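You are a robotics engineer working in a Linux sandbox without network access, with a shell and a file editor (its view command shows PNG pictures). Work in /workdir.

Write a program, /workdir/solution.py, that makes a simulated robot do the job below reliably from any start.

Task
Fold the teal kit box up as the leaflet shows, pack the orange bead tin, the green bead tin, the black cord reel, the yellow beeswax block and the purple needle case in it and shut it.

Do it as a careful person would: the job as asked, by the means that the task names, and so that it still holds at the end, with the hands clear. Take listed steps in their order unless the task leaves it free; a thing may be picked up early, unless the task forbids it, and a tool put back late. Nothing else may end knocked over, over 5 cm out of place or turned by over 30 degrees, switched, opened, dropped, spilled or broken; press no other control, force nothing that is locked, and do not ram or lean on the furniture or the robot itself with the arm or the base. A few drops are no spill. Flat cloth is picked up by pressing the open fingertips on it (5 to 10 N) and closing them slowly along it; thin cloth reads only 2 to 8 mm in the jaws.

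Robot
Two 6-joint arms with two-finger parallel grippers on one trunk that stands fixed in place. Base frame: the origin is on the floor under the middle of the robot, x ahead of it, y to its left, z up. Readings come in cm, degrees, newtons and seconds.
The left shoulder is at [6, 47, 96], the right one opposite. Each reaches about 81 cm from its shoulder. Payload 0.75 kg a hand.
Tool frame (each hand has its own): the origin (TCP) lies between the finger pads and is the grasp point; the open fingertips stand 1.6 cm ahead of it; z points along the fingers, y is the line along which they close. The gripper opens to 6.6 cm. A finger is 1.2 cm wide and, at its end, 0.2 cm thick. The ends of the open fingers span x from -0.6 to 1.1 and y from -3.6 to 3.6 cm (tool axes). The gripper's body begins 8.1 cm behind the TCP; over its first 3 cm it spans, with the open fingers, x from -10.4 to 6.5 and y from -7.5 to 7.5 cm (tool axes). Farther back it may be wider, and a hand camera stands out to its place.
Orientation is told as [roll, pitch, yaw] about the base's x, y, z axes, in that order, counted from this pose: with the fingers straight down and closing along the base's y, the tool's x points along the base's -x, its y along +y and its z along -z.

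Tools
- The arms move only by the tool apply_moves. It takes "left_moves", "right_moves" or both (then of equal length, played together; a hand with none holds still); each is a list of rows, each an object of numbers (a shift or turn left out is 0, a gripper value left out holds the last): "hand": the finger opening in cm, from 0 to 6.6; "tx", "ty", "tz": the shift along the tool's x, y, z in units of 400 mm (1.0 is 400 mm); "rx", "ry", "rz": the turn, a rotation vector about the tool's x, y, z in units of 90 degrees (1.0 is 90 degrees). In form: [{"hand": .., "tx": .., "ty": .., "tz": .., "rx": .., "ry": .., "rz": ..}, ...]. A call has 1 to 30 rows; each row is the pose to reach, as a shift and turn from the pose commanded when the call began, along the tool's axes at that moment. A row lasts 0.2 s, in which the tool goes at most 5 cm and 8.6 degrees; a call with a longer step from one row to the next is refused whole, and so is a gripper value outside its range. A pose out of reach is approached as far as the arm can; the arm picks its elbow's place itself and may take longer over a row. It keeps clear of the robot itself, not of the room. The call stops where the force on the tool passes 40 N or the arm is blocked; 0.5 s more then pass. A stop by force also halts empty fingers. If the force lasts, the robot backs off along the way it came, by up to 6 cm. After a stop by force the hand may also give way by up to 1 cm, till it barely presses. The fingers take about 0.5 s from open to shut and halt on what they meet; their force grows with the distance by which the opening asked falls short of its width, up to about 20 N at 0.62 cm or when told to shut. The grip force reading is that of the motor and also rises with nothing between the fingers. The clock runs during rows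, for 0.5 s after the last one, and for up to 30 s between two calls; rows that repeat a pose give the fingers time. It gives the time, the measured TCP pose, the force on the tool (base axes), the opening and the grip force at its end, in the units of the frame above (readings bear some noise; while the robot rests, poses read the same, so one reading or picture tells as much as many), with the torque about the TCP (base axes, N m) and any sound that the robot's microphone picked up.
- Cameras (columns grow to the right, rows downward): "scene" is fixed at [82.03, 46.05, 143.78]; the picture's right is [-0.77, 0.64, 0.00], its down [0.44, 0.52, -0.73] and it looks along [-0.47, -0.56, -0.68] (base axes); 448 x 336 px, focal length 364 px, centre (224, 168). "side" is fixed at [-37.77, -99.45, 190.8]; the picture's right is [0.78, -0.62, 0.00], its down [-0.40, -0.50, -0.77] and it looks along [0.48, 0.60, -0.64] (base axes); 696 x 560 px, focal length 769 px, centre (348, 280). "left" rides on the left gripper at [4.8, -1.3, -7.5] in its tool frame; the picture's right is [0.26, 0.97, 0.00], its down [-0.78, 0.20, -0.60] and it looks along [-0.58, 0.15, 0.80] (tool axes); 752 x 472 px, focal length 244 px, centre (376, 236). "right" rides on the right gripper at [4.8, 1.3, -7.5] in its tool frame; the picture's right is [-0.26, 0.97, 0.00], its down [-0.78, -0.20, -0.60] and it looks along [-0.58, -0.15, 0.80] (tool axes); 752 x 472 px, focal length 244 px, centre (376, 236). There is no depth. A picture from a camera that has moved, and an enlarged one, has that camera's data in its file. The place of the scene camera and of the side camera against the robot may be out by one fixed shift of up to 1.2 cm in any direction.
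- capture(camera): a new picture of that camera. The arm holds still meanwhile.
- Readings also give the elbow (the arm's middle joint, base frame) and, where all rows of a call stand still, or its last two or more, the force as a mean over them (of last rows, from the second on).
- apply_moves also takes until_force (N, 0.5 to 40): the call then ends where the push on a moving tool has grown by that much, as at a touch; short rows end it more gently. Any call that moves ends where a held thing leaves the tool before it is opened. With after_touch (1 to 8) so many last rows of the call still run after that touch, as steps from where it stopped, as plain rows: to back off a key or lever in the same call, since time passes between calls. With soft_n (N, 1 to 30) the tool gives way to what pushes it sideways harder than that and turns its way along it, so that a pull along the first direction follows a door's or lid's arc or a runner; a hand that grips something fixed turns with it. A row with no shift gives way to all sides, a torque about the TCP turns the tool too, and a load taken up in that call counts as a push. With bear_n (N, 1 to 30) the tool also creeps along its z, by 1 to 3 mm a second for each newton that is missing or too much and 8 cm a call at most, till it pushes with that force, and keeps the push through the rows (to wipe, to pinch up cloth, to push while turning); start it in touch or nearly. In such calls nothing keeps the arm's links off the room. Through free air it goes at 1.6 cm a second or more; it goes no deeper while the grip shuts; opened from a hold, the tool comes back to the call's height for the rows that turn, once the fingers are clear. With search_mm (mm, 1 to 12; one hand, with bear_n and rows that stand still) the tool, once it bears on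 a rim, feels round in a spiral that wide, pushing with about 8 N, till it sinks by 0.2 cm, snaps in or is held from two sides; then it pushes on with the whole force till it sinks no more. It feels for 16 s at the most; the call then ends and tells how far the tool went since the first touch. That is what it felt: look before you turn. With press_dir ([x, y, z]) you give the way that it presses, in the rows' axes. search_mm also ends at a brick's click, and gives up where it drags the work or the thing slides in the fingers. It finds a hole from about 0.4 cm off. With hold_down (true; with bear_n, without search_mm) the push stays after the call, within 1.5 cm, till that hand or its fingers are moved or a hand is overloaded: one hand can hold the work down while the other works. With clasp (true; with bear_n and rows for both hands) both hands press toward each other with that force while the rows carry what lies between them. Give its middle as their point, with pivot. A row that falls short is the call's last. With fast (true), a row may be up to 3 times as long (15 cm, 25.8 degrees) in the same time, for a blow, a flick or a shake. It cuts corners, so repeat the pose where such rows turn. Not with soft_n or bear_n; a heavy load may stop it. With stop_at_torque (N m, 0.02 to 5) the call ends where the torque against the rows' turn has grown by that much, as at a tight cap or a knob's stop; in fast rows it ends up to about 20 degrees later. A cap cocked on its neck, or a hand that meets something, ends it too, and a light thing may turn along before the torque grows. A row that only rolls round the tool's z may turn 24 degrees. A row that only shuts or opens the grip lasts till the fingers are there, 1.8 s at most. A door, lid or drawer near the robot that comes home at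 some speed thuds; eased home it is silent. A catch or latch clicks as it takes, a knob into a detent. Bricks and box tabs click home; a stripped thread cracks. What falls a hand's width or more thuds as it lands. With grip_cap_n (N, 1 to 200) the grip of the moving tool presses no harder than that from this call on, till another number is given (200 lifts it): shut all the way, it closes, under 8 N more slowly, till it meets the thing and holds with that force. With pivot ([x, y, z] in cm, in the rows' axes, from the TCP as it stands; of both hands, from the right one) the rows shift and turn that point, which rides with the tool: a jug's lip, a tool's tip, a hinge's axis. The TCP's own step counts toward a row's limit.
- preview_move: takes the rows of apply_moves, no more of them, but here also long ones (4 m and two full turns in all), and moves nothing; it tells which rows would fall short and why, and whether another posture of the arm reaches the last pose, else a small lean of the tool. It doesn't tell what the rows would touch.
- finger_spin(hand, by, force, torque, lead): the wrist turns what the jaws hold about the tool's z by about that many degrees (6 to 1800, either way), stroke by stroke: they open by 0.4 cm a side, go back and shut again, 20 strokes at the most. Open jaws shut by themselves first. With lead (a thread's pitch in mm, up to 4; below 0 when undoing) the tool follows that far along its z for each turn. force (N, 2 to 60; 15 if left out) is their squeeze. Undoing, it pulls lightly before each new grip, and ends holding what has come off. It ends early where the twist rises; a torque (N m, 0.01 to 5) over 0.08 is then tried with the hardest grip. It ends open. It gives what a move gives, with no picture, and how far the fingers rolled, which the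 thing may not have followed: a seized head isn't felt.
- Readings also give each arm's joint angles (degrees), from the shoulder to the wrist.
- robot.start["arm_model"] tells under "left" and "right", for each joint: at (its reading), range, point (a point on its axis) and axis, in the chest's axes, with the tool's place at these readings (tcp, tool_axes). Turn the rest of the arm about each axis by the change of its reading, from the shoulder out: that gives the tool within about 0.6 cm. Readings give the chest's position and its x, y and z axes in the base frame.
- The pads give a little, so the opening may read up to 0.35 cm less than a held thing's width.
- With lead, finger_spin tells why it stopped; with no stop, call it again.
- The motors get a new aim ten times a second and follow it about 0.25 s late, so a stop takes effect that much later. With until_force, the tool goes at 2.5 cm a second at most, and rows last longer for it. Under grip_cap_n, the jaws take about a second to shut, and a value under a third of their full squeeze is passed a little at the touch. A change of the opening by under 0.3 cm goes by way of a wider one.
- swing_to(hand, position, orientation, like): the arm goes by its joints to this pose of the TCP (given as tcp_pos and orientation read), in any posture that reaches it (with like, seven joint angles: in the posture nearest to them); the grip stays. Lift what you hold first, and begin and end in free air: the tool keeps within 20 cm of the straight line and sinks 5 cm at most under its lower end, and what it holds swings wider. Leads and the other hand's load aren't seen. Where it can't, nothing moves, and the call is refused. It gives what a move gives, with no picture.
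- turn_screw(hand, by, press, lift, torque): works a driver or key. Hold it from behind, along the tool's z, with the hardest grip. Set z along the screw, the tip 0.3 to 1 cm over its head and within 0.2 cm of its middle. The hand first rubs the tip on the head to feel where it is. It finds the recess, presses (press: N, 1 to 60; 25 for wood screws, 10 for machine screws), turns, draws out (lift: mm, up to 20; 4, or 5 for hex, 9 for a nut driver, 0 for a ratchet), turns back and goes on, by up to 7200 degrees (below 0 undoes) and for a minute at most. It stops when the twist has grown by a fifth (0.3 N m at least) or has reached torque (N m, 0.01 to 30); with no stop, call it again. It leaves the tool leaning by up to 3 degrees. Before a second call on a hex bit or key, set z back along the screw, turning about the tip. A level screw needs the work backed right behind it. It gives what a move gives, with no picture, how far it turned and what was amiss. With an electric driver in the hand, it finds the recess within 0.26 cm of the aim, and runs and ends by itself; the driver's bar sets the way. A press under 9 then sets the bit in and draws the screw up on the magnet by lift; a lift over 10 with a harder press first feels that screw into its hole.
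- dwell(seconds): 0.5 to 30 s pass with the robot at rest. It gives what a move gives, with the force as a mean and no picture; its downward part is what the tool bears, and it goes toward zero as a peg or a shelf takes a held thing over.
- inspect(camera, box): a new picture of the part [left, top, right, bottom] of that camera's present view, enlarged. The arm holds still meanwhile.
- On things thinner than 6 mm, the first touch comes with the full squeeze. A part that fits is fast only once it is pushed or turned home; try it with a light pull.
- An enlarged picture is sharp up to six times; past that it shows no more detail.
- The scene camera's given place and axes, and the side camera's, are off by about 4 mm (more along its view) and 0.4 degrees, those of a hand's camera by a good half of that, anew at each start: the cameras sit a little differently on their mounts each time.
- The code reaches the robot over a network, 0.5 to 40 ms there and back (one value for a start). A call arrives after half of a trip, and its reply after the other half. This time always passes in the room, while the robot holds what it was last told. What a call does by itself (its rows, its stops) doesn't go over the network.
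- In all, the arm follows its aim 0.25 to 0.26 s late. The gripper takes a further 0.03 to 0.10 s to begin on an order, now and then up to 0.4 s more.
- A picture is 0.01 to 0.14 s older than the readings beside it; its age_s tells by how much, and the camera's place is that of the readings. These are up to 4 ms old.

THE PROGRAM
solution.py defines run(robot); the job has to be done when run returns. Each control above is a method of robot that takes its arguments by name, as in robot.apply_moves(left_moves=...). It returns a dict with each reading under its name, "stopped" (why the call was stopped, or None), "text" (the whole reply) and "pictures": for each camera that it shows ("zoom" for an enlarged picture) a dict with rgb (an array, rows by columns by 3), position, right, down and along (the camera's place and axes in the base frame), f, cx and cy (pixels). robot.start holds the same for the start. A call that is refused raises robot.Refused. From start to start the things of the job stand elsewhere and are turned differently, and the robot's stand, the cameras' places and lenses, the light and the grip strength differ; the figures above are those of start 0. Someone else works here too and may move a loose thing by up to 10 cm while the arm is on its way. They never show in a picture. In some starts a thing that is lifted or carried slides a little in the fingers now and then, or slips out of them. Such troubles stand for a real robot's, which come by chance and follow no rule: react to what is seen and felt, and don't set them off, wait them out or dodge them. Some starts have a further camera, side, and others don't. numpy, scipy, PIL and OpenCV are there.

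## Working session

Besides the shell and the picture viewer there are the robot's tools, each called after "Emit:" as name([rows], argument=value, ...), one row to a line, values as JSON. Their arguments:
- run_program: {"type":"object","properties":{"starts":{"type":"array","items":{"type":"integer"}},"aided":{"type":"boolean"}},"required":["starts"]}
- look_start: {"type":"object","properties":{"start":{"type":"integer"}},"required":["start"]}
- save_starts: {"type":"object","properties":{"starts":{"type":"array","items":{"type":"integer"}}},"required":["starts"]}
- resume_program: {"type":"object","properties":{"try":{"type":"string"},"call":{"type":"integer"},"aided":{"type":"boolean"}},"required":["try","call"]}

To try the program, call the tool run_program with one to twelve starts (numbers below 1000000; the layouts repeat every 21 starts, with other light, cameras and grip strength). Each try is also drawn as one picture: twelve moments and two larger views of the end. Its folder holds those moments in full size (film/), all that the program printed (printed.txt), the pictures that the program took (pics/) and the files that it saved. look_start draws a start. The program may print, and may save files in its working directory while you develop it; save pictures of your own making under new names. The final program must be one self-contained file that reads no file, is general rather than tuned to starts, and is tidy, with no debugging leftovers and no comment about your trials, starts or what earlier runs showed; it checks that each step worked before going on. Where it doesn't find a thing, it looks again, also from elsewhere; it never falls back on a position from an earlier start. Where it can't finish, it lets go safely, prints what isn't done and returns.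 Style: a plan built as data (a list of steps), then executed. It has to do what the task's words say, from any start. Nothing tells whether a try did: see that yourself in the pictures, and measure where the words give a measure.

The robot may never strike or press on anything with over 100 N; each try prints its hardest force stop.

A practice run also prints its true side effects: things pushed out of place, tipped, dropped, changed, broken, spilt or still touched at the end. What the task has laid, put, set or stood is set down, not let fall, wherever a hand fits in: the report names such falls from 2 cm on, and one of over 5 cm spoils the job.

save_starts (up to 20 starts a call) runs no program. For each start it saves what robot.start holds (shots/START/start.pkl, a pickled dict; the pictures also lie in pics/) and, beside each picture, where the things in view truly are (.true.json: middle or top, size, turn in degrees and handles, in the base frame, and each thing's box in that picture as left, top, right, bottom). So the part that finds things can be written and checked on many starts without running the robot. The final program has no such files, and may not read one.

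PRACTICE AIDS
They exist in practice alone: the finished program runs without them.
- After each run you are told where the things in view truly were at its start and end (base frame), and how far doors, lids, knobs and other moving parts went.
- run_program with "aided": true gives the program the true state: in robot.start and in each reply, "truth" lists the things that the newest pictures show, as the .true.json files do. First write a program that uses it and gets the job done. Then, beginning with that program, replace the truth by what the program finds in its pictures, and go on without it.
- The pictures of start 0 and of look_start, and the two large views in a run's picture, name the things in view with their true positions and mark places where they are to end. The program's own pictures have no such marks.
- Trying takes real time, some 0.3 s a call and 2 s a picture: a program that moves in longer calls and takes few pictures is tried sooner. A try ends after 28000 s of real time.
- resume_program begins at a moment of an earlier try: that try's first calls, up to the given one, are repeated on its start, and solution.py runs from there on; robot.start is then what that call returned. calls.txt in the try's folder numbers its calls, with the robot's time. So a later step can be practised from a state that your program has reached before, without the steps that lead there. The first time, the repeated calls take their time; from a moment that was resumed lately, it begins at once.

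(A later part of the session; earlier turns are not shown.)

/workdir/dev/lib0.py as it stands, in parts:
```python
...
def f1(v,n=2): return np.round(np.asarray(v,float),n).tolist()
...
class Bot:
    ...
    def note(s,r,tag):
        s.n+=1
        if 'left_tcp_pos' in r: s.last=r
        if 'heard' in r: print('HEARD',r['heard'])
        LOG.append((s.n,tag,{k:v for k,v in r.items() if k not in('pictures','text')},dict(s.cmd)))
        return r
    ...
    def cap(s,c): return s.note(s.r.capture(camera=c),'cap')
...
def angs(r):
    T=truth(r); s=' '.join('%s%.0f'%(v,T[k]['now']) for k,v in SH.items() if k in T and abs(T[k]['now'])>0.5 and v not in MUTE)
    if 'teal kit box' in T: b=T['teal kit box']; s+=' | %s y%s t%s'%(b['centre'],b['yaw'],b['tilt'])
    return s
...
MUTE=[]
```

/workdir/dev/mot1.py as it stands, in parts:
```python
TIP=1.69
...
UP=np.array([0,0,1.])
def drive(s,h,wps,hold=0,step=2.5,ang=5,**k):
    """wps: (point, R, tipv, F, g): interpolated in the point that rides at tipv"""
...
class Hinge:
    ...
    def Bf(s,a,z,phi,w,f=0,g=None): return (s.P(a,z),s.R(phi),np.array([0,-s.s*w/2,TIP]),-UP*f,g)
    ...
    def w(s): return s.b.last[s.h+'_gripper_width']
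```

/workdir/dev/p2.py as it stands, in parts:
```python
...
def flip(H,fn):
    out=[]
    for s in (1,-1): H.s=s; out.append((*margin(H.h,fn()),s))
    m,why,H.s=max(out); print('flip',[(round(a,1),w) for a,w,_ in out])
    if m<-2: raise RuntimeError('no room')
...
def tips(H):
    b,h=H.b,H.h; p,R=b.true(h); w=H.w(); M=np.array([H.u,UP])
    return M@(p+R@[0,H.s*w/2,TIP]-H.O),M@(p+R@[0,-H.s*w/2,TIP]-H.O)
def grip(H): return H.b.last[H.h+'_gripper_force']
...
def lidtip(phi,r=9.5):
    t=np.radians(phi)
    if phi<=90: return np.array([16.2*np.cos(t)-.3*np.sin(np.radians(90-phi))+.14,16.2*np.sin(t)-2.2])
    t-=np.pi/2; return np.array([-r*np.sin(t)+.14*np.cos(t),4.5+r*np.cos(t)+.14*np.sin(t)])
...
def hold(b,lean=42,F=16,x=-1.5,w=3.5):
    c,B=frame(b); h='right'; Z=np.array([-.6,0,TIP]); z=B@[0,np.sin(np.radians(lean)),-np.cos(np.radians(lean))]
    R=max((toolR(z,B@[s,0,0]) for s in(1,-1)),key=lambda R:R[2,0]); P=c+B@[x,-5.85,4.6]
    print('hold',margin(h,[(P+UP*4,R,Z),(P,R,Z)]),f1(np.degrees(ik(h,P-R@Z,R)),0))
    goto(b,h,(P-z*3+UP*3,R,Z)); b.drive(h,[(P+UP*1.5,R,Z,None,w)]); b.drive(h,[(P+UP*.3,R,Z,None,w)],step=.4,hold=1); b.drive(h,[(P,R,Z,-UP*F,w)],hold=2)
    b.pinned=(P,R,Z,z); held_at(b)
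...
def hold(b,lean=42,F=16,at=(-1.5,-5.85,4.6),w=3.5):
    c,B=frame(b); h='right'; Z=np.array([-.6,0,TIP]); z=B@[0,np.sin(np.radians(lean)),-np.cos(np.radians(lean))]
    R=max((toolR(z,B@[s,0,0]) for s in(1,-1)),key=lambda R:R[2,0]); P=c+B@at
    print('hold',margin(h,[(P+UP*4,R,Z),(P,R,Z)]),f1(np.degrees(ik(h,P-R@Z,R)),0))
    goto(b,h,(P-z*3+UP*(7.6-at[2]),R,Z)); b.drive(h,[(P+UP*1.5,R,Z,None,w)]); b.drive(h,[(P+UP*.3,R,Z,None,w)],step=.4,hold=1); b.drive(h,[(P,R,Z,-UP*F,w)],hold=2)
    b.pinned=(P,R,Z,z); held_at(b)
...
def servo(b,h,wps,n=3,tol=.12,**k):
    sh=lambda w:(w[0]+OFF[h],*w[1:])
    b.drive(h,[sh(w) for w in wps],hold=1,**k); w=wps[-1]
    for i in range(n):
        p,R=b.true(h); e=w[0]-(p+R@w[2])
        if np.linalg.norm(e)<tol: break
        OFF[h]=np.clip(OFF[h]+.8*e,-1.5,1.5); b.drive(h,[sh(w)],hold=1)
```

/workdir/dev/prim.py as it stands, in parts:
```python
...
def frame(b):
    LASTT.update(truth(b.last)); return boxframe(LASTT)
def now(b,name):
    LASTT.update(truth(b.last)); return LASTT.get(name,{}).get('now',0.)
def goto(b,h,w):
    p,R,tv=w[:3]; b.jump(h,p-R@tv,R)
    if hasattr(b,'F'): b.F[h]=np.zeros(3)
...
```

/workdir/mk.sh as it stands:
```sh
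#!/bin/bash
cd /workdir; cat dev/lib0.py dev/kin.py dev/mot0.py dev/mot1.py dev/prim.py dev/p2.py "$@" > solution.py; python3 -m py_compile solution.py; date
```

Emit:
resume_program(try="059_start9", call=633, aided=true)

```text
start 9: the program ran to its end; ended at 1292 s after 82 calls; force stops 0; side effects: none; picture: runs/062_start9/film.png
truly, at the start (base frame, cm): teal kit box middle [37.9, 7.4, 74.1], turned -82.0 degrees; orange bead tin middle [39.0, -19.6, 75.0], turned 92.0 degrees; teal kit box inside top [38.1, 7.4, 74.3], turned -82.0 degrees; green bead tin middle [28.4, -14.0, 75.0], turned 93.0 degrees; black cord reel middle [47.0, -20.6, 75.1], turned -157.0 degrees; yellow beeswax block middle [52.5, -11.2, 74.9], turned -32.0 degrees; purple needle case middle [38.1, -11.8, 74.8], turned -72.0 degrees; teal kit box front wall middle [29.4, 6.2, 74.1], turned to -0.0 degrees (shut 90.0, open 0.0); teal kit box wall top middle [27.0, 5.8, 74.1], turned to -0.0 degrees (shut 90.0, open 0.0); teal kit box right side middle [39.4, -3.4, 74.1], turned to 0.0 degrees (shut 90.0, open 0.0); teal kit box inner wall middle [24.5, 5.5, 74.1], turned to 0.0 degrees (shut 90.0, open 0.0); teal kit box right front ear middle [30.7, -4.5, 74.1], turned to -0.0 degrees (shut 90.0, open 0.0); teal kit box back wall middle [46.4, 8.5, 74.1], turned to -0.0 degrees (shut 90.0, open 0.0); teal kit box left side middle [36.4, 18.1, 74.1], turned to 0.0 degrees (shut 90.0, open 0.0); teal kit box left front ear middle [27.7, 16.8, 74.1], turned to -0.0 degrees (shut 90.0, open 0.0); teal kit box right back ear middle [47.8, -2.2, 74.1], turned to 0.0 degrees (shut 90.0, open 0.0)
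truly, at the end (base frame, cm): teal kit box middle [43.8, -2.6, 74.2], turned 16.0 degrees; orange bead tin middle [39.0, -19.6, 75.0], turned 92.0 degrees; teal kit box inside top [43.8, -2.4, 74.3], turned 16.0 degrees; green bead tin middle [28.4, -14.0, 75.0], turned 93.0 degrees; black cord reel middle [47.0, -20.6, 75.1], turned -157.0 degrees; yellow beeswax block middle [52.5, -11.2, 74.9], turned -32.0 degrees; purple needle case middle [37.1, -14.1, 74.8], turned -39.0 degrees; teal kit box lid flap middle [40.5, 8.6, 89.0], turned to 53.3 degrees (shut 90.0, open 0.0); teal kit box wall top middle [45.6, -8.4, 78.4], turned to 95.0 degrees (shut 90.0, open 0.0); teal kit box front wall middle [45.6, -8.7, 76.3], turned to 89.3 degrees (shut 90.0, open 0.0); teal kit box inner wall middle [45.4, -8.1, 76.3], turned to 84.1 degrees (shut 90.0, open 0.0); teal kit box lid middle [40.6, 8.4, 82.0], turned to 49.3 degrees (shut 90.0, open 0.0); teal kit box left lid wing middle [33.0, 4.7, 82.6], turned to 86.2 degrees (shut 90.0, open 0.0); teal kit box left side middle [35.5, -5.0, 76.3], turned to 89.8 degrees (shut 90.0, open 0.0); teal kit box right side middle [52.1, -0.1, 76.3], turned to 89.8 degrees (shut 90.0, open 0.0); teal kit box back wall middle [41.5, 5.4, 75.2], turned to 28.3 degrees (shut 90.0, open 0.0)
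truly, parts that move: teal kit box front wall turns from 90 (shut) to 0 (open) degrees: -0 at the start, -0 to 89.8 on the way, 89.3 at the end; teal kit box wall top turns from 90 (shut) to 0 (open) degrees: -0 at the start, -0 to 95.2 on the way, 95 at the end; teal kit box right side turns from 90 (shut) to 0 (open) degrees: 0 at the start, 0 to 89.8 on the way, 89.8 at the end; teal kit box inner wall turns from 90 (shut) to 0 (open) degrees: 0 at the start, 0 to 97.8 on the way, 84.1 at the end; teal kit box right front ear turns from 90 (shut) to 0 (open) degrees: -0 at the start, -0 to -0 on the way, -0 at the end; teal kit box back wall turns from 90 (shut) to 0 (open) degrees: -0 at the start, -0.1 to 90.6 on the way, 28.3 at the end; teal kit box left side turns from 90 (shut) to 0 (open) degrees: 0 at the start, 0 to 89.8 on the way, 89.8 at the end; teal kit box left front ear turns from 90 (shut) to 0 (open) degrees: -0 at the start, -0 to 89.9 on the way, 89.6 at the end
FL53 | [41.5, 9.5, 74.3] y16.0 t1
hold (np.float64(2.5133926213054), 'joint') [40.0, 54.0, 67.0, 61.0, 54.0, 77.0]
  right tip [-0.14, -5.64, 4.19] [-4.5, -3.9, 21.8] FL53 | [40.7, 8.1, 74.1] y16.0 t0
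flip [(-50, 'wrap'), (np.float64(0.2), 'mat')]
142 [2.2, 8.3] [2.2, 8.3] [7.0, 4.0] [-4.9, 5.1] [-3.0, 21.0] BW91 LID48 FL53 | [40.7, 8.1, 74.1] y17.0 t0
Q [2.1, 7.9] [6.5, 3.4] [-0.0, 5.0] [-4.9, 5.1] [-0.0, 22.0] BW91 LID51 FL53 | [40.7, 8.1, 74.1] y16.0 t0
left alone [1.7, 7.4] [6.5, 3.3] [1.0, -1.0] [-9.6, 10.6] [4.0, -4.0] BW90 LID45 FL53 | [41.5, 6.5, 74.1] y16.0 t0
tuck [1.8, 7.6] [6.6, 3.5] [-5.0, -2.0] [-6.3, 9.0] [4.0, -3.0] BW90 LID41 FL53 | [41.6, 6.2, 74.1] y16.0 t0
tuck [1.5, 7.9] [6.2, 3.7] [-1.0, 0.0] [-5.2, 8.6] [-5.0, 2.0] BW56 LID28 FL53 | [43.4, 0.5, 74.2] y17.0 t0
tuck [1.5, 7.8] [6.3, 3.7] [-1.0, -2.0] [-4.4, 8.1] [-5.0, 3.0] BW53 LID27 FL53 | [43.5, 0.2, 74.2] y17.0 t0
tuck [1.2, 7.6] [6.2, 3.8] [0.0, 1.0] [-4.4, 7.0] [3.0, 2.0] BW52 LID27 FL53 | [43.6, -0.4, 74.2] y17.0 t0
tuck [0.9, 7.2] [6.2, 3.8] [0.0, 3.0] [-4.7, 6.5] [2.0, 2.0] BW51 LID27 | [43.7, -1.0, 74.2] y18.0 t0
75 [1.2, 5.3] [6.9, 2.5] [2.0, -4.0] [-4.8, 6.4] [1.0, 2.0] BW50 LID31 | [43.7, -1.2, 74.2] y18.0 t0
79 [0.7, 5.9] [6.5, 3.4] [3.0, 0.0] [-4.8, 6.3] [1.0, 2.0] BW52 LID29 | [43.8, -1.6, 74.2] y17.0 t0
right off [0.7, 5.3] [6.7, 3.2] [5.0, 4.0] [-20.2, 9.0] [2.0, -5.0] BW48 LID39 | [43.9, -1.6, 74.1] y17.0 t0
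press [1.6, 2.4] [7.8, 1.5] [3.0, 8.0] [-20.2, 9.0] [1.0, -5.0] BW4 LID99 | [43.8, -1.6, 74.6] y17.0 t4
up1 [1.1, 5.7] [7.2, 4.3] [-8.0, -4.0] [-20.2, 9.0] [1.0, -3.0] BW29 LID56 FL53 | [43.7, -2.4, 74.2] y17.0 t0
up [1.2, 16.8] [7.4, 15.3] [0.0, -4.0] [-20.2, 9.1] [1.0, -4.0] LID49 FL53 | [43.8, -2.6, 74.2] y16.0 t0
later [1.1, 17.3] [7.3, 15.8] [-1.0, -1.0] [-20.3, 9.3] [1.0, -2.0] LID49 FL53 | [43.8, -2.6, 74.2] y16.0 t0
```

```bash
cd /workdir && sed -n '/^6[3-4][0-9] /p' runs/062_start9/calls.txt | tr '\n' ';'; cat > dev/e44.py <<'EOF'
MUTE[:]='LS RS LF RF FW WT IW LB RB LW RW'.split()
def main(b,h):
    hold(b,52,14,(4.5,-6.4,4.6),4); c,B=frame(b); H=Hinge(b,h,c+B@[-1.5,6.4,0],B@[0,1,0]); C=np.array([.6,0,TIP]); S=2.3; FL=now(b,'lid flap')
    def push(phi,dx=0,dz=0):
        t=np.radians(phi); x,zz=lidtip(phi,11.8-S) if phi>90 else (16.25*np.cos(t)-.1,16.2*np.sin(t)-np.interp(phi,[15,75],[4.,S]))
        return H.Bf(x+dx,max(.6,zz)+dz,np.interp(phi,[100,130],[0,-24]),6.4,g=6.4)
    def ridge(lam,fl,sq=0,F=0,s=S):
        d=lambda a:np.array([np.cos(np.radians(a)),np.sin(np.radians(a))]); K=np.array([0,4.5])+11.8*d(90+lam)
        Bp=K-s*d(90+lam)+.14*d(lam); A=K+s*d(90+lam+fl)+.14*d(lam+fl); w=np.linalg.norm(A-Bp)
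        return (H.P(*(A+Bp)/2),H.R(lam+fl/2-90),np.array([0,0,TIP]),-UP*F,w-sq)
    def st(tag):
        b.cap('side'); A,Bt=tips(H); print(tag,f1(A+[6.4,0],1),f1(Bt+[6.4,0],1),f1((B.T@b.last[h+'_contact_force'])[1:],0),H.w(),grip(H),angs(b.last))
    flip(H,lambda:[push(p) for p in range(14,140,20)]+[ridge(48,55),ridge(60,80),ridge(77,104)])
    goto(b,h,push(14,dx=3,dz=14)); b.drive(h,[push(14,dx=2)])
    b.drive(h,[push(p) for p in range(14,135,4)],hold=1); st(134)
    servo(b,h,[ridge(47,FL),ridge(50,FL)]); st('caged')
    P,R,Z,z=b.pinned; b.drive('right',[(P+UP*.3,R,Z,None,4),(P+UP*1.5,R,Z,None,4)],hold=1); b.drive('right',[(P+UP*2+B@[3,-8,0],R,Z,None,4),(P+UP*4+B@[8,-22,0],R,Z,None,4)]); st('alone')
    for lam,fl,sq in((52,68,.1),(54,81,.2),(57,93,.25),(60,105,.3),(69,105,.3),(76,105,.3)):
        servo(b,h,[ridge(lam,fl,sq)],n=1); st('%d/%d'%(lam,fl))
    r=ridge(77,105); Bp=r[0]+r[1]@[0,-H.s*1.5,0]; M=np.array([H.u,UP]); x,zz=M@(Bp-H.O)
    b.drive(h,[H.Bf(x,zz,15,3,1,3.5),H.Bf(x,zz,-5,3,1,3)],hold=1); st('opened')
    b.drive(h,[H.Bf(x,5.5,-5,3,4,3),H.Bf(x,4.5,-5,3,12,3)],hold=2); st('press')
    b.drive(h,[H.Bf(x,4.6,-5,3),H.Bf(x,5.6,-5,3)],hold=2); st('up1'); b.drive(h,[H.Bf(x,17,-5,3)],hold=1); st('up')
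    b.note(b.r.dwell(seconds=20),'dwell'); st('later'); b.cap(h)
EOF
./mk.sh dev/e44.py
```

```text
630 1170.0 s apply_moves;631 1174.0 s apply_moves;632 1174.0 s capture;633 1182.6 s dwell;634 1182.6 s capture;635 1182.7 s capture;636 1182.7 s capture;637 1186.0 s apply_moves;638 1196.6 s dwell;639 1199.5 s apply_moves;640 1199.6 s capture;641 1200.5 s apply_moves;642 1200.6 s capture;643 1201.6 s swing_to;644 1202.5 s apply_moves;645 1204.1 s apply_moves;646 1205.6 s apply_moves;647 1208.1 s swing_to;648 1209.9 s apply_moves;649 1216.4 s apply_moves;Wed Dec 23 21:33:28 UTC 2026
```

```bash
cd /workdir && ls && ls dev && cat dev/e44.py && wc -l dev/*.py solution.py | tail -70
```

```text
__pycache__
dev
mk.sh
pics
runs
shots
solution.py
start0
e1.py
e10.py
e11.py
e12.py
e13.py
e14.py
e15.py
e16.py
e17.py
e18.py
e19.py
e2.py
e20.py
e21.py
e22.py
e23.py
e24.py
e25.py
e26.py
e27.py
e28.py
e29.py
e3.py
e30.py
e31.py
e32.py
e33.py
e34.py
e35.py
e36.py
e37.py
e38.py
e39.py
e4.py
e40.py
e41.py
e42.py
e43.py
e44.py
e5.py
e6.py
e7.py
e8.py
e9.py
feas.py
feas2.py
fit1.py
fit2.py
fit3.py
fit4.py
fit5.py
fit6.py
grid.py
kin.py
lib0.py
maps.py
mont.py
mot0.py
mot1.py
p2.py
prim.py
rect.py
show.py
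MUTE[:]='LS RS LF RF FW WT IW LB RB LW RW'.split()
def main(b,h):
    hold(b,52,14,(4.5,-6.4,4.6),4); c,B=frame(b); H=Hinge(b,h,c+B@[-1.5,6.4,0],B@[0,1,0]); C=np.array([.6,0,TIP]); S=2.3; FL=now(b,'lid flap')
    def push(phi,dx=0,dz=0):
        t=np.radians(phi); x,zz=lidtip(phi,11.8-S) if phi>90 else (16.25*np.cos(t)-.1,16.2*np.sin(t)-np.interp(phi,[15,75],[4.,S]))
        return H.Bf(x+dx,max(.6,zz)+dz,np.interp(phi,[100,130],[0,-24]),6.4,g=6.4)
    def ridge(lam,fl,sq=0,F=0,s=S):
        d=lambda a:np.array([np.cos(np.radians(a)),np.sin(np.radians(a))]); K=np.array([0,4.5])+11.8*d(90+lam)
        Bp=K-s*d(90+lam)+.14*d(lam); A=K+s*d(90+lam+fl)+.14*d(lam+fl); w=np.linalg.norm(A-Bp)
        return (H.P(*(A+Bp)/2),H.R(lam+fl/2-90),np.array([0,0,TIP]),-UP*F,w-sq)
    def st(tag):
        b.cap('side'); A,Bt=tips(H); print(tag,f1(A+[6.4,0],1),f1(Bt+[6.4,0],1),f1((B.T@b.last[h+'_contact_force'])[1:],0),H.w(),grip(H),angs(b.last))
    flip(H,lambda:[push(p) for p in range(14,140,20)]+[ridge(48,55),ridge(60,80),ridge(77,104)])
    goto(b,h,push(14,dx=3,dz=14)); b.drive(h,[push(14,dx=2)])
    b.drive(h,[push(p) for p in range(14,135,4)],hold=1); st(134)
    servo(b,h,[ridge(47,FL),ridge(50,FL)]); st('caged')
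    P,R,Z,z=b.pinned; b.drive('right',[(P+UP*.3,R,Z,None,4),(P+UP*1.5,R,Z,None,4)],hold=1); b.drive('right',[(P+UP*2+B@[3,-8,0],R,Z,None,4),(P+UP*4+B@[8,-22,0],R,Z,None,4)]); st('alone')
    for lam,fl,sq in((52,68,.1),(54,81,.2),(57,93,.25),(60,105,.3),(69,105,.3),(76,105,.3)):
        servo(b,h,[ridge(lam,fl,sq)],n=1); st('%d/%d'%(lam,fl))
    r=ridge(77,105); Bp=r[0]+r[1]@[0,-H.s*1.5,0]; M=np.array([H.u,UP]); x,zz=M@(Bp-H.O)
    b.drive(h,[H.Bf(x,zz,15,3,1,3.5),H.Bf(x,zz,-5,3,1,3)],hold=1); st('opened')
    b.drive(h,[H.Bf(x,5.5,-5,3,4,3),H.Bf(x,4.5,-5,3,12,3)],hold=2); st('press')
    b.drive(h,[H.Bf(x,4.6,-5,3),H.Bf(x,5.6,-5,3)],hold=2); st('up1'); b.drive(h,[H.Bf(x,17,-5,3)],hold=1); st('up')
    b.note(b.r.dwell(seconds=20),'dwell'); st('later'); b.cap(h)
    17 dev/e1.py
     6 dev/e10.py
    16 dev/e11.py
     6 dev/e12.py
    14 dev/e13.py
    14 dev/e14.py
    18 dev/e15.py
    27 dev/e16.py
    15 dev/e17.py
     5 dev/e18.py
     9 dev/e19.py
    11 dev/e2.py
     7 dev/e20.py
     9 dev/e21.py
     7 dev/e22.py
     3 dev/e23.py
     4 dev/e24.py
     4 dev/e25.py
     4 dev/e26.py
     5 dev/e27.py
     3 dev/e28.py
     7 dev/e29.py
    23 dev/e3.py
     8 dev/e30.py
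     6 dev/e31.py
    15 dev/e32.py
     7 dev/e33.py
    21 dev/e34.py
    26 dev/e35.py
    30 dev/e36.py
    28 dev/e37.py
    26 dev/e38.py
    28 dev/e39.py
    25 dev/e4.py
    28 dev/e40.py
    26 dev/e41.py
    30 dev/e42.py
    37 dev/e43.py
    24 dev/e44.py
    24 dev/e5.py
    29 dev/e6.py
    18 dev/e7.py
    20 dev/e8.py
    28 dev/e9.py
    46 dev/feas.py
    21 dev/feas2.py
    27 dev/fit1.py
    62 dev/fit2.py
    26 dev/fit3.py
    28 dev/fit4.py
    19 dev/fit5.py
    17 dev/fit6.py
    13 dev/grid.py
    28 dev/kin.py
    72 dev/lib0.py
    29 dev/maps.py
    12 dev/mont.py
    41 dev/mot0.py
    39 dev/mot1.py
   360 dev/p2.py
    45 dev/prim.py
    11 dev/rect.py
     9 dev/show.py
   609 solution.py
  2232 total
```

```bash
cd /workdir && cat dev/lib0.py dev/kin.py dev/mot0.py dev/mot1.py
```

```text
import numpy as np, pickle, time
from scipy.spatial.transform import Rotation as Rot
R0=np.diag([-1.,1,-1])
def rpy2R(o): return Rot.from_euler('xyz',o,degrees=True).as_matrix()@R0
def R2rpy(R): return Rot.from_matrix(R@R0).as_euler('xyz',degrees=True)
def rv(v): return Rot.from_rotvec(np.radians(np.asarray(v,float))).as_matrix()
def f1(v,n=2): return np.round(np.asarray(v,float),n).tolist()
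LOG=[]
class Bot:
    def __init__(s,robot):
        s.r=robot; s.last=robot.start
        s.cmd={h:(np.array(robot.start[h+'_tcp_pos']),rpy2R(robot.start[h+'_orientation'])) for h in('left','right')}
        s.n=0
    def pose(s,h): return np.array(s.last[h+'_tcp_pos']),rpy2R(s.last[h+'_orientation'])
    def note(s,r,tag):
        s.n+=1
        if 'left_tcp_pos' in r: s.last=r
        if 'heard' in r: print('HEARD',r['heard'])
        LOG.append((s.n,tag,{k:v for k,v in r.items() if k not in('pictures','text')},dict(s.cmd)))
        return r
    def swing(s,h,p,R,**k):
        r=s.r.swing_to(hand=h,position=f1(p,3),orientation=f1(R2rpy(R),3),**k)
        s.cmd[h]=(np.array(p,float),R); return s.note(r,'swing')
    def rows(s,h,poses):
        p0,Rc=s.cmd[h]; out=[]
        for q in poses:
            t=Rc.T@(np.array(q[0])-p0)/40; w=Rot.from_matrix(Rc.T@q[1]).as_rotvec()/(np.pi/2)
            row=dict(tx=t[0],ty=t[1],tz=t[2],rx=w[0],ry=w[1],rz=w[2])
            if len(q)>2 and q[2] is not None: row['hand']=q[2]
            out.append({k:float(v) for k,v in row.items()})
        return out
    def play(s,h,poses,**k):
        for i in range(0,len(poses),30):
            ps=poses[i:i+30]
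            r=s.r.apply_moves(**{h+'_moves':s.rows(h,ps)},**k)
            s.cmd[h]=(np.array(ps[-1][0],float),ps[-1][1]); s.note(r,'play')
            if r['stopped']: print('STOPPED',r['stopped']); break
        return r
    def line(s,a,b,step=2.5,ang=7,g=None):
        w=Rot.from_matrix(a[1].T@b[1]).as_rotvec()
        n=int(max(1,np.ceil(np.linalg.norm(np.array(b[0])-a[0])/step),np.ceil(np.degrees(np.linalg.norm(w))/ang)))
        return [(np.array(a[0])+(np.array(b[0])-a[0])*(i/n),a[1]@Rot.from_rotvec(w*i/n).as_matrix(),g) for i in range(1,n+1)]
    def go(s,h,p,R=None,g=None,step=2.5,hold=0,**k):
        if R is None: R=s.cmd[h][1]
        ps=s.line(s.cmd[h],(p,R),step,g=g); ps+=[ps[-1]]*hold
        return s.play(h,ps,**k)
    def show(s,h,tag=''):
        p,R=s.pose(h); pc,Rc=s.cmd[h]
        print(s.n,tag,h[0],'t',s.last['time'],'p',f1(p),'err',f1(p-pc),'rerr',f1(np.degrees(Rot.from_matrix(R@Rc.T).as_rotvec()),1),'F',s.last[h+'_contact_force'],'w',s.last[h+'_gripper_width'])
    def cap(s,c): return s.note(s.r.capture(camera=c),'cap')
    def zoom(s,c,P,rad):
        pic=s.r.start['pictures'][c]; d=np.array(P)-pic['position']; z=d@pic['along']
        u=pic['cx']+pic['f']*(d@pic['right'])/z; v=pic['cy']+pic['f']*(d@pic['down'])/z; k=pic['f']*rad/z
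        H,W=pic['rgb'].shape[:2]; kx=k*W/H
        u=np.clip(u,kx,W-kx); v=np.clip(v,k,H-k)
        return s.note(s.r.inspect(camera=c,box=[int(u-kx),int(v-k),int(u+kx),int(v+k)]),'zoom')
    def save(s): pickle.dump(LOG,open('log.pkl','wb'))
def truth(r): return {t['name'].replace('teal kit box ',''):t for t in r.get('truth',[])}
def boxframe(T):
    b=T['teal kit box']; return np.array([b['centre'][0],b['centre'][1],74.0]),rv([0,0,b['yaw']])
SH={'left side':'LS','right side':'RS','left front ear':'LF','right front ear':'RF','left back ear':'LB','right back ear':'RB','front wall':'FW','wall top':'WT','inner wall':'IW','back wall':'BW','lid':'LID','left lid wing':'LW','right lid wing':'RW','lid flap':'FL'}
def angs(r):
    T=truth(r); s=' '.join('%s%.0f'%(v,T[k]['now']) for k,v in SH.items() if k in T and abs(T[k]['now'])>0.5 and v not in MUTE)
    if 'teal kit box' in T: b=T['teal kit box']; s+=' | %s y%s t%s'%(b['centre'],b['yaw'],b['tilt'])
    return s
def toolR(z,y):
    z=np.array(z,float); z/=np.linalg.norm(z); y=np.array(y,float); y-=z*(y@z); y/=np.linalg.norm(y)
    return np.column_stack([np.cross(y,z),y,z])
def tr(b,h,tag=''):
    p,R=b.pose(h); pc,Rc=b.cmd[h]; snd=[l for l in b.last['text'].split('\n') if 'sound' in l or 'hear' in l]
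    print(b.n,tag,h[0],f1(p),'e',f1(p-pc),'F',b.last[h+'_contact_force'],'w',b.last[h+'_gripper_width'],angs(b.last),*snd)
MUTE=[]
SIDE={'left':-1.,'right':1.}
UPPER=np.array([5.955,0,30.]); FORE=30.0; HAND=19.97
MT=np.array([[0,0,1.],[0,1,0],[-1,0,0]])
def rx(a): c,s=np.cos(a),np.sin(a); return np.array([[1,0,0],[0,c,-s],[0,s,c]])
def ry(a): c,s=np.cos(a),np.sin(a); return np.array([[c,0,s],[0,1,0],[-s,0,c]])
def rz(a): c,s=np.cos(a),np.sin(a); return np.array([[c,-s,0],[s,c,0],[0,0,1]])
def shoulder(h): return np.array([6.,-47*SIDE[h],96.])
def chain(h,q):
    S=shoulder(h); A=rz(q[0]); B=A@ry(q[1]); E=S+B@UPPER; C=B@ry(q[2]-np.pi/2); Wr=E+C[:,0]*FORE
    D=C@rx(q[3]); F=D@ry(q[4]); G=F@rx(q[5])
    return Wr+G[:,0]*HAND,G@MT,np.array([S,S,E,Wr,Wr,Wr]),np.array([A[:,2],A[:,1],A[:,1],C[:,0],D[:,1],F[:,0]])
def fk(h,q): return chain(h,q)[:2]
def wrap(a): return (a+np.pi)%(2*np.pi)-np.pi
def ik(h,p,R,near=None):
    w=np.asarray(p)-R[:,2]*HAND-shoulder(h); r=np.hypot(w[0],w[1]); d=np.hypot(r,w[2]); L=np.linalg.norm(UPPER); off=np.arctan2(UPPER[0],UPPER[2])
    if d>L+FORE: return None
    q0=np.arctan2(w[1],w[0])
    q1=np.arctan2(r,w[2])-np.arccos((L*L+d*d-FORE*FORE)/(2*L*d))-off
    q2=np.pi-np.arccos((L*L+FORE*FORE-d*d)/(2*L*FORE))+off
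    M=(rz(q0)@ry(q1+q2-np.pi/2)).T@R@MT.T
    q4=np.arccos(np.clip(M[0,0],-1,1)); q3=np.arctan2(M[1,0],-M[2,0]); q5=np.arctan2(M[0,1],M[0,2])
    a=np.array([q0,q1,q2,q3,q4,q5]); b=np.array([q0,q1,q2,wrap(q3+np.pi),-q4,wrap(q5+np.pi)])
    if near is not None and abs(b[3]-near[3])<abs(a[3]-near[3]): return b
    return a
def qread(h,r):
    j=np.radians(r[h+'_joint angles'])[[0,1,3,4,5,6]]; s=SIDE[h]; return j*[s,1,1,s,1,s]
def jac(h,q):
    p,R,O,Z=chain(h,q); return np.vstack([np.cross(Z,p-O).T,Z.T])
FRIC=np.radians([.27,.79,.44,.13,.1,.32])
def sag(h,q):
    p,R,O,Z=chain(h,q); g=np.array([0,0,-1.])
    M=[(.8,(O[1]+O[2])/2,1),(.7,O[2]+(O[3]-O[2])*.55,2),(.75,O[3]+R[:,2]*7-R[:,0]*1,5)]
    return np.radians([0,.17,.18,1.1,.3,0])*np.array([sum(m*Z[j]@np.cross(P-O[j],g) for m,P,last in M if j<=last) for j in range(6)])*.0981
class Bot2(Bot):
    def __init__(s,robot,dq):
        Bot.__init__(s,robot); s.dq={h:np.radians(dq[h]) for h in SIDE}; s.dir={h:np.zeros(6) for h in SIDE}; s.qd={h:s.qm(h) for h in SIDE}; s.des={h:s.true(h) for h in SIDE}
    def qm(s,h): return ik(h,*s.pose(h),near=qread(h,s.last))+s.dq[h]
    def true(s,h): return fk(h,s.qm(h))
    def comp(s,h,p,R):
        q=ik(h,p,R,s.qd[h]); s.dir[h]=np.clip(s.dir[h]+wrap(q-s.qd[h])/np.radians(.15),-1,1); s.qd[h]=q; s.des[h]=(np.array(p),R)
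        return fk(h,q-s.dq[h]+FRIC*s.dir[h]-sag(h,q))
    def jump(s,h,p,R):
        q=ik(h,p,R); s.qd[h]=s.qm(h); sg=np.array([SIDE[h],1,1,SIDE[h],1,SIDE[h]])
        return s.swing(h,*s.comp(h,p,R),like=f1(np.degrees(np.insert(q*sg,2,0))))
    def path(s,h,wps,step=1.2,hold=1,**k):
        ps=[]; a=s.des[h]
        for w in wps:
            w=(np.array(w[0],float),w[1] if len(w)>1 and w[1] is not None else a[1],w[2] if len(w)>2 else None)
            ps+=s.line(a,w,step,5,w[2]); a=w
        ps=[(*s.comp(h,p,R),g) for p,R,g in ps]; ps+=[ps[-1]]*hold
        r=s.play(h,ps,**k)
        if r['stopped']: s.cmd[h]=s.pose(h); s.qd[h]=s.qm(h); s.des[h]=s.true(h); s.dir[h]*=0
        return r
def tt(b,h,c,B,tipv,tag=''):
    p,R=b.true(h); pd,Rd=b.des[h]; snd=[l for l in b.last['text'].split('\n') if 'sound' in l or 'hear' in l]
    print(b.n,tag,h[0],f1(B.T@(p+R@tipv-c)),'e',f1(B.T@(p+R@tipv-pd-Rd@tipv)),'F',f1(B.T@b.last[h+'_contact_force'],0),'w',b.last[h+'_gripper_width'],angs(b.last),*snd)
DQ9={'left':[0.3,-0.34,0.17,-1.5,-0.37,1.3],'right':[-2.11,-0.15,-0.37,4.69,2.76,2.59]}
KJ=np.array([80,160,240,60,200,10.])
def fpath(s,h,wps,tipv,hold=0,**k):
    ps=[]
    for w in wps:
        p,R,F=w[:3]; g=w[3] if len(w)>3 else None
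        q=ik(h,np.array(p)-R@tipv,R,s.qd[h]); s.dir[h]=np.clip(s.dir[h]+wrap(q-s.qd[h])/np.radians(.15),-1,1); s.qd[h]=q; s.des[h]=fk(h,q)
        _,_,O,Z=chain(h,q); tau=np.array([Z[j]@np.cross(p-O[j],F) for j in range(6)])/100
        ps.append((*fk(h,q-s.dq[h]+FRIC*s.dir[h]-sag(h,q)+tau/KJ),g))
    r=s.play(h,ps+[ps[-1]]*hold,**k)
    if r['stopped']: s.cmd[h]=s.pose(h); s.qd[h]=s.qm(h); s.des[h]=s.true(h); s.dir[h]*=0
    return r
Bot2.fpath=fpath
TIP=1.69
def unit(v): v=np.asarray(v,float); return v/np.linalg.norm(v)
UP=np.array([0,0,1.])
def drive(s,h,wps,hold=0,step=2.5,ang=5,**k):
    """wps: (point, R, tipv, F, g): interpolated in the point that rides at tipv"""
    if not hasattr(s,'F'): s.F={a:np.zeros(3) for a in SIDE}
    ps=[]; p0,Ra=s.des[h]; Fa=s.F[h]
    for w in wps:
        P,Rb,tv,Fb,g=w[:5]; Fb=np.zeros(3) if Fb is None else np.array(Fb,float); P0=p0+Ra@tv
        rot=Rot.from_matrix(Ra.T@Rb).as_rotvec()
        n=int(max(1,np.ceil(np.linalg.norm(P-P0)/step),np.ceil(np.degrees(np.linalg.norm(rot))/ang),np.ceil(np.linalg.norm(Fb-Fa)/6)))
        for i in range(1,n+1):
            t=i/n; R=Ra@Rot.from_rotvec(rot*t).as_matrix(); p=P0+(P-P0)*t; F=Fa+(Fb-Fa)*t
            q=ik(h,p-R@tv,R,s.qd[h]); s.dir[h]=np.clip(s.dir[h]+wrap(q-s.qd[h])/np.radians(.15),-1,1); s.qd[h]=q
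            _,_,O,Z=chain(h,q); tau=np.array([Z[j]@np.cross(p-O[j],F) for j in range(6)])/100
            if np.linalg.norm(F)>1: s.dir[h][1:3]=np.clip(tau[1:3]/.6,-1,1)
            ps.append((*fk(h,q-s.dq[h]+FRIC*s.dir[h]-sag(h,q)+tau/KJ),g))
        p0,Ra,Fa=P-Rb@tv,Rb,Fb
    s.des[h]=(p0,Ra); s.F[h]=Fa
    r=s.play(h,ps+[ps[-1]]*hold,**k)
    if r['stopped']: s.cmd[h]=s.pose(h); s.qd[h]=s.qm(h); s.des[h]=s.true(h); s.dir[h]*=0; s.F[h]=np.zeros(3)
    return r
Bot2.drive=drive
class Hinge:
    def __init__(s,b,h,O,u,flip=None):
        s.b,s.h,s.O,s.u=b,h,np.array(O,float),unit(u); s.v=np.cross(s.u,UP); s.s=1
        if flip is None:
            q=ik(h,s.O+UP*2,s.R(0)); flip=abs(q[5])>np.pi/2
        if flip: s.s=-1
    def R(s,phi): return rv(s.v*phi)@toolR(-UP,-s.u*s.s)
    def P(s,a,z): return s.O+s.u*a+UP*z
    def A(s,a,z,phi,w,f=0,g=None): return (s.P(a,z),s.R(phi),np.array([0,s.s*w/2,TIP]),-UP*f,g)
    def Bf(s,a,z,phi,w,f=0,g=None): return (s.P(a,z),s.R(phi),np.array([0,-s.s*w/2,TIP]),-UP*f,g)
    def st(s,tag=''):
        b,h=s.b,s.h; p,R=b.true(h); w=b.last[h+'_gripper_width']; M=np.array([s.u,UP])
        A=M@(p+R@[0,s.s*w/2,TIP]-s.O); Bt=M@(p+R@[0,-s.s*w/2,TIP]-s.O); F=M@b.last[h+'_contact_force']
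        snd=[l for l in b.last['text'].split('\n') if 'sound' in l or 'hear' in l]
        print(b.n,tag,'A',f1(A),'B',f1(Bt),'F',f1(F,0),'w',w,b.last[h+'_gripper_force'],angs(b.last),*snd)
    def w(s): return s.b.last[s.h+'_gripper_width']
```

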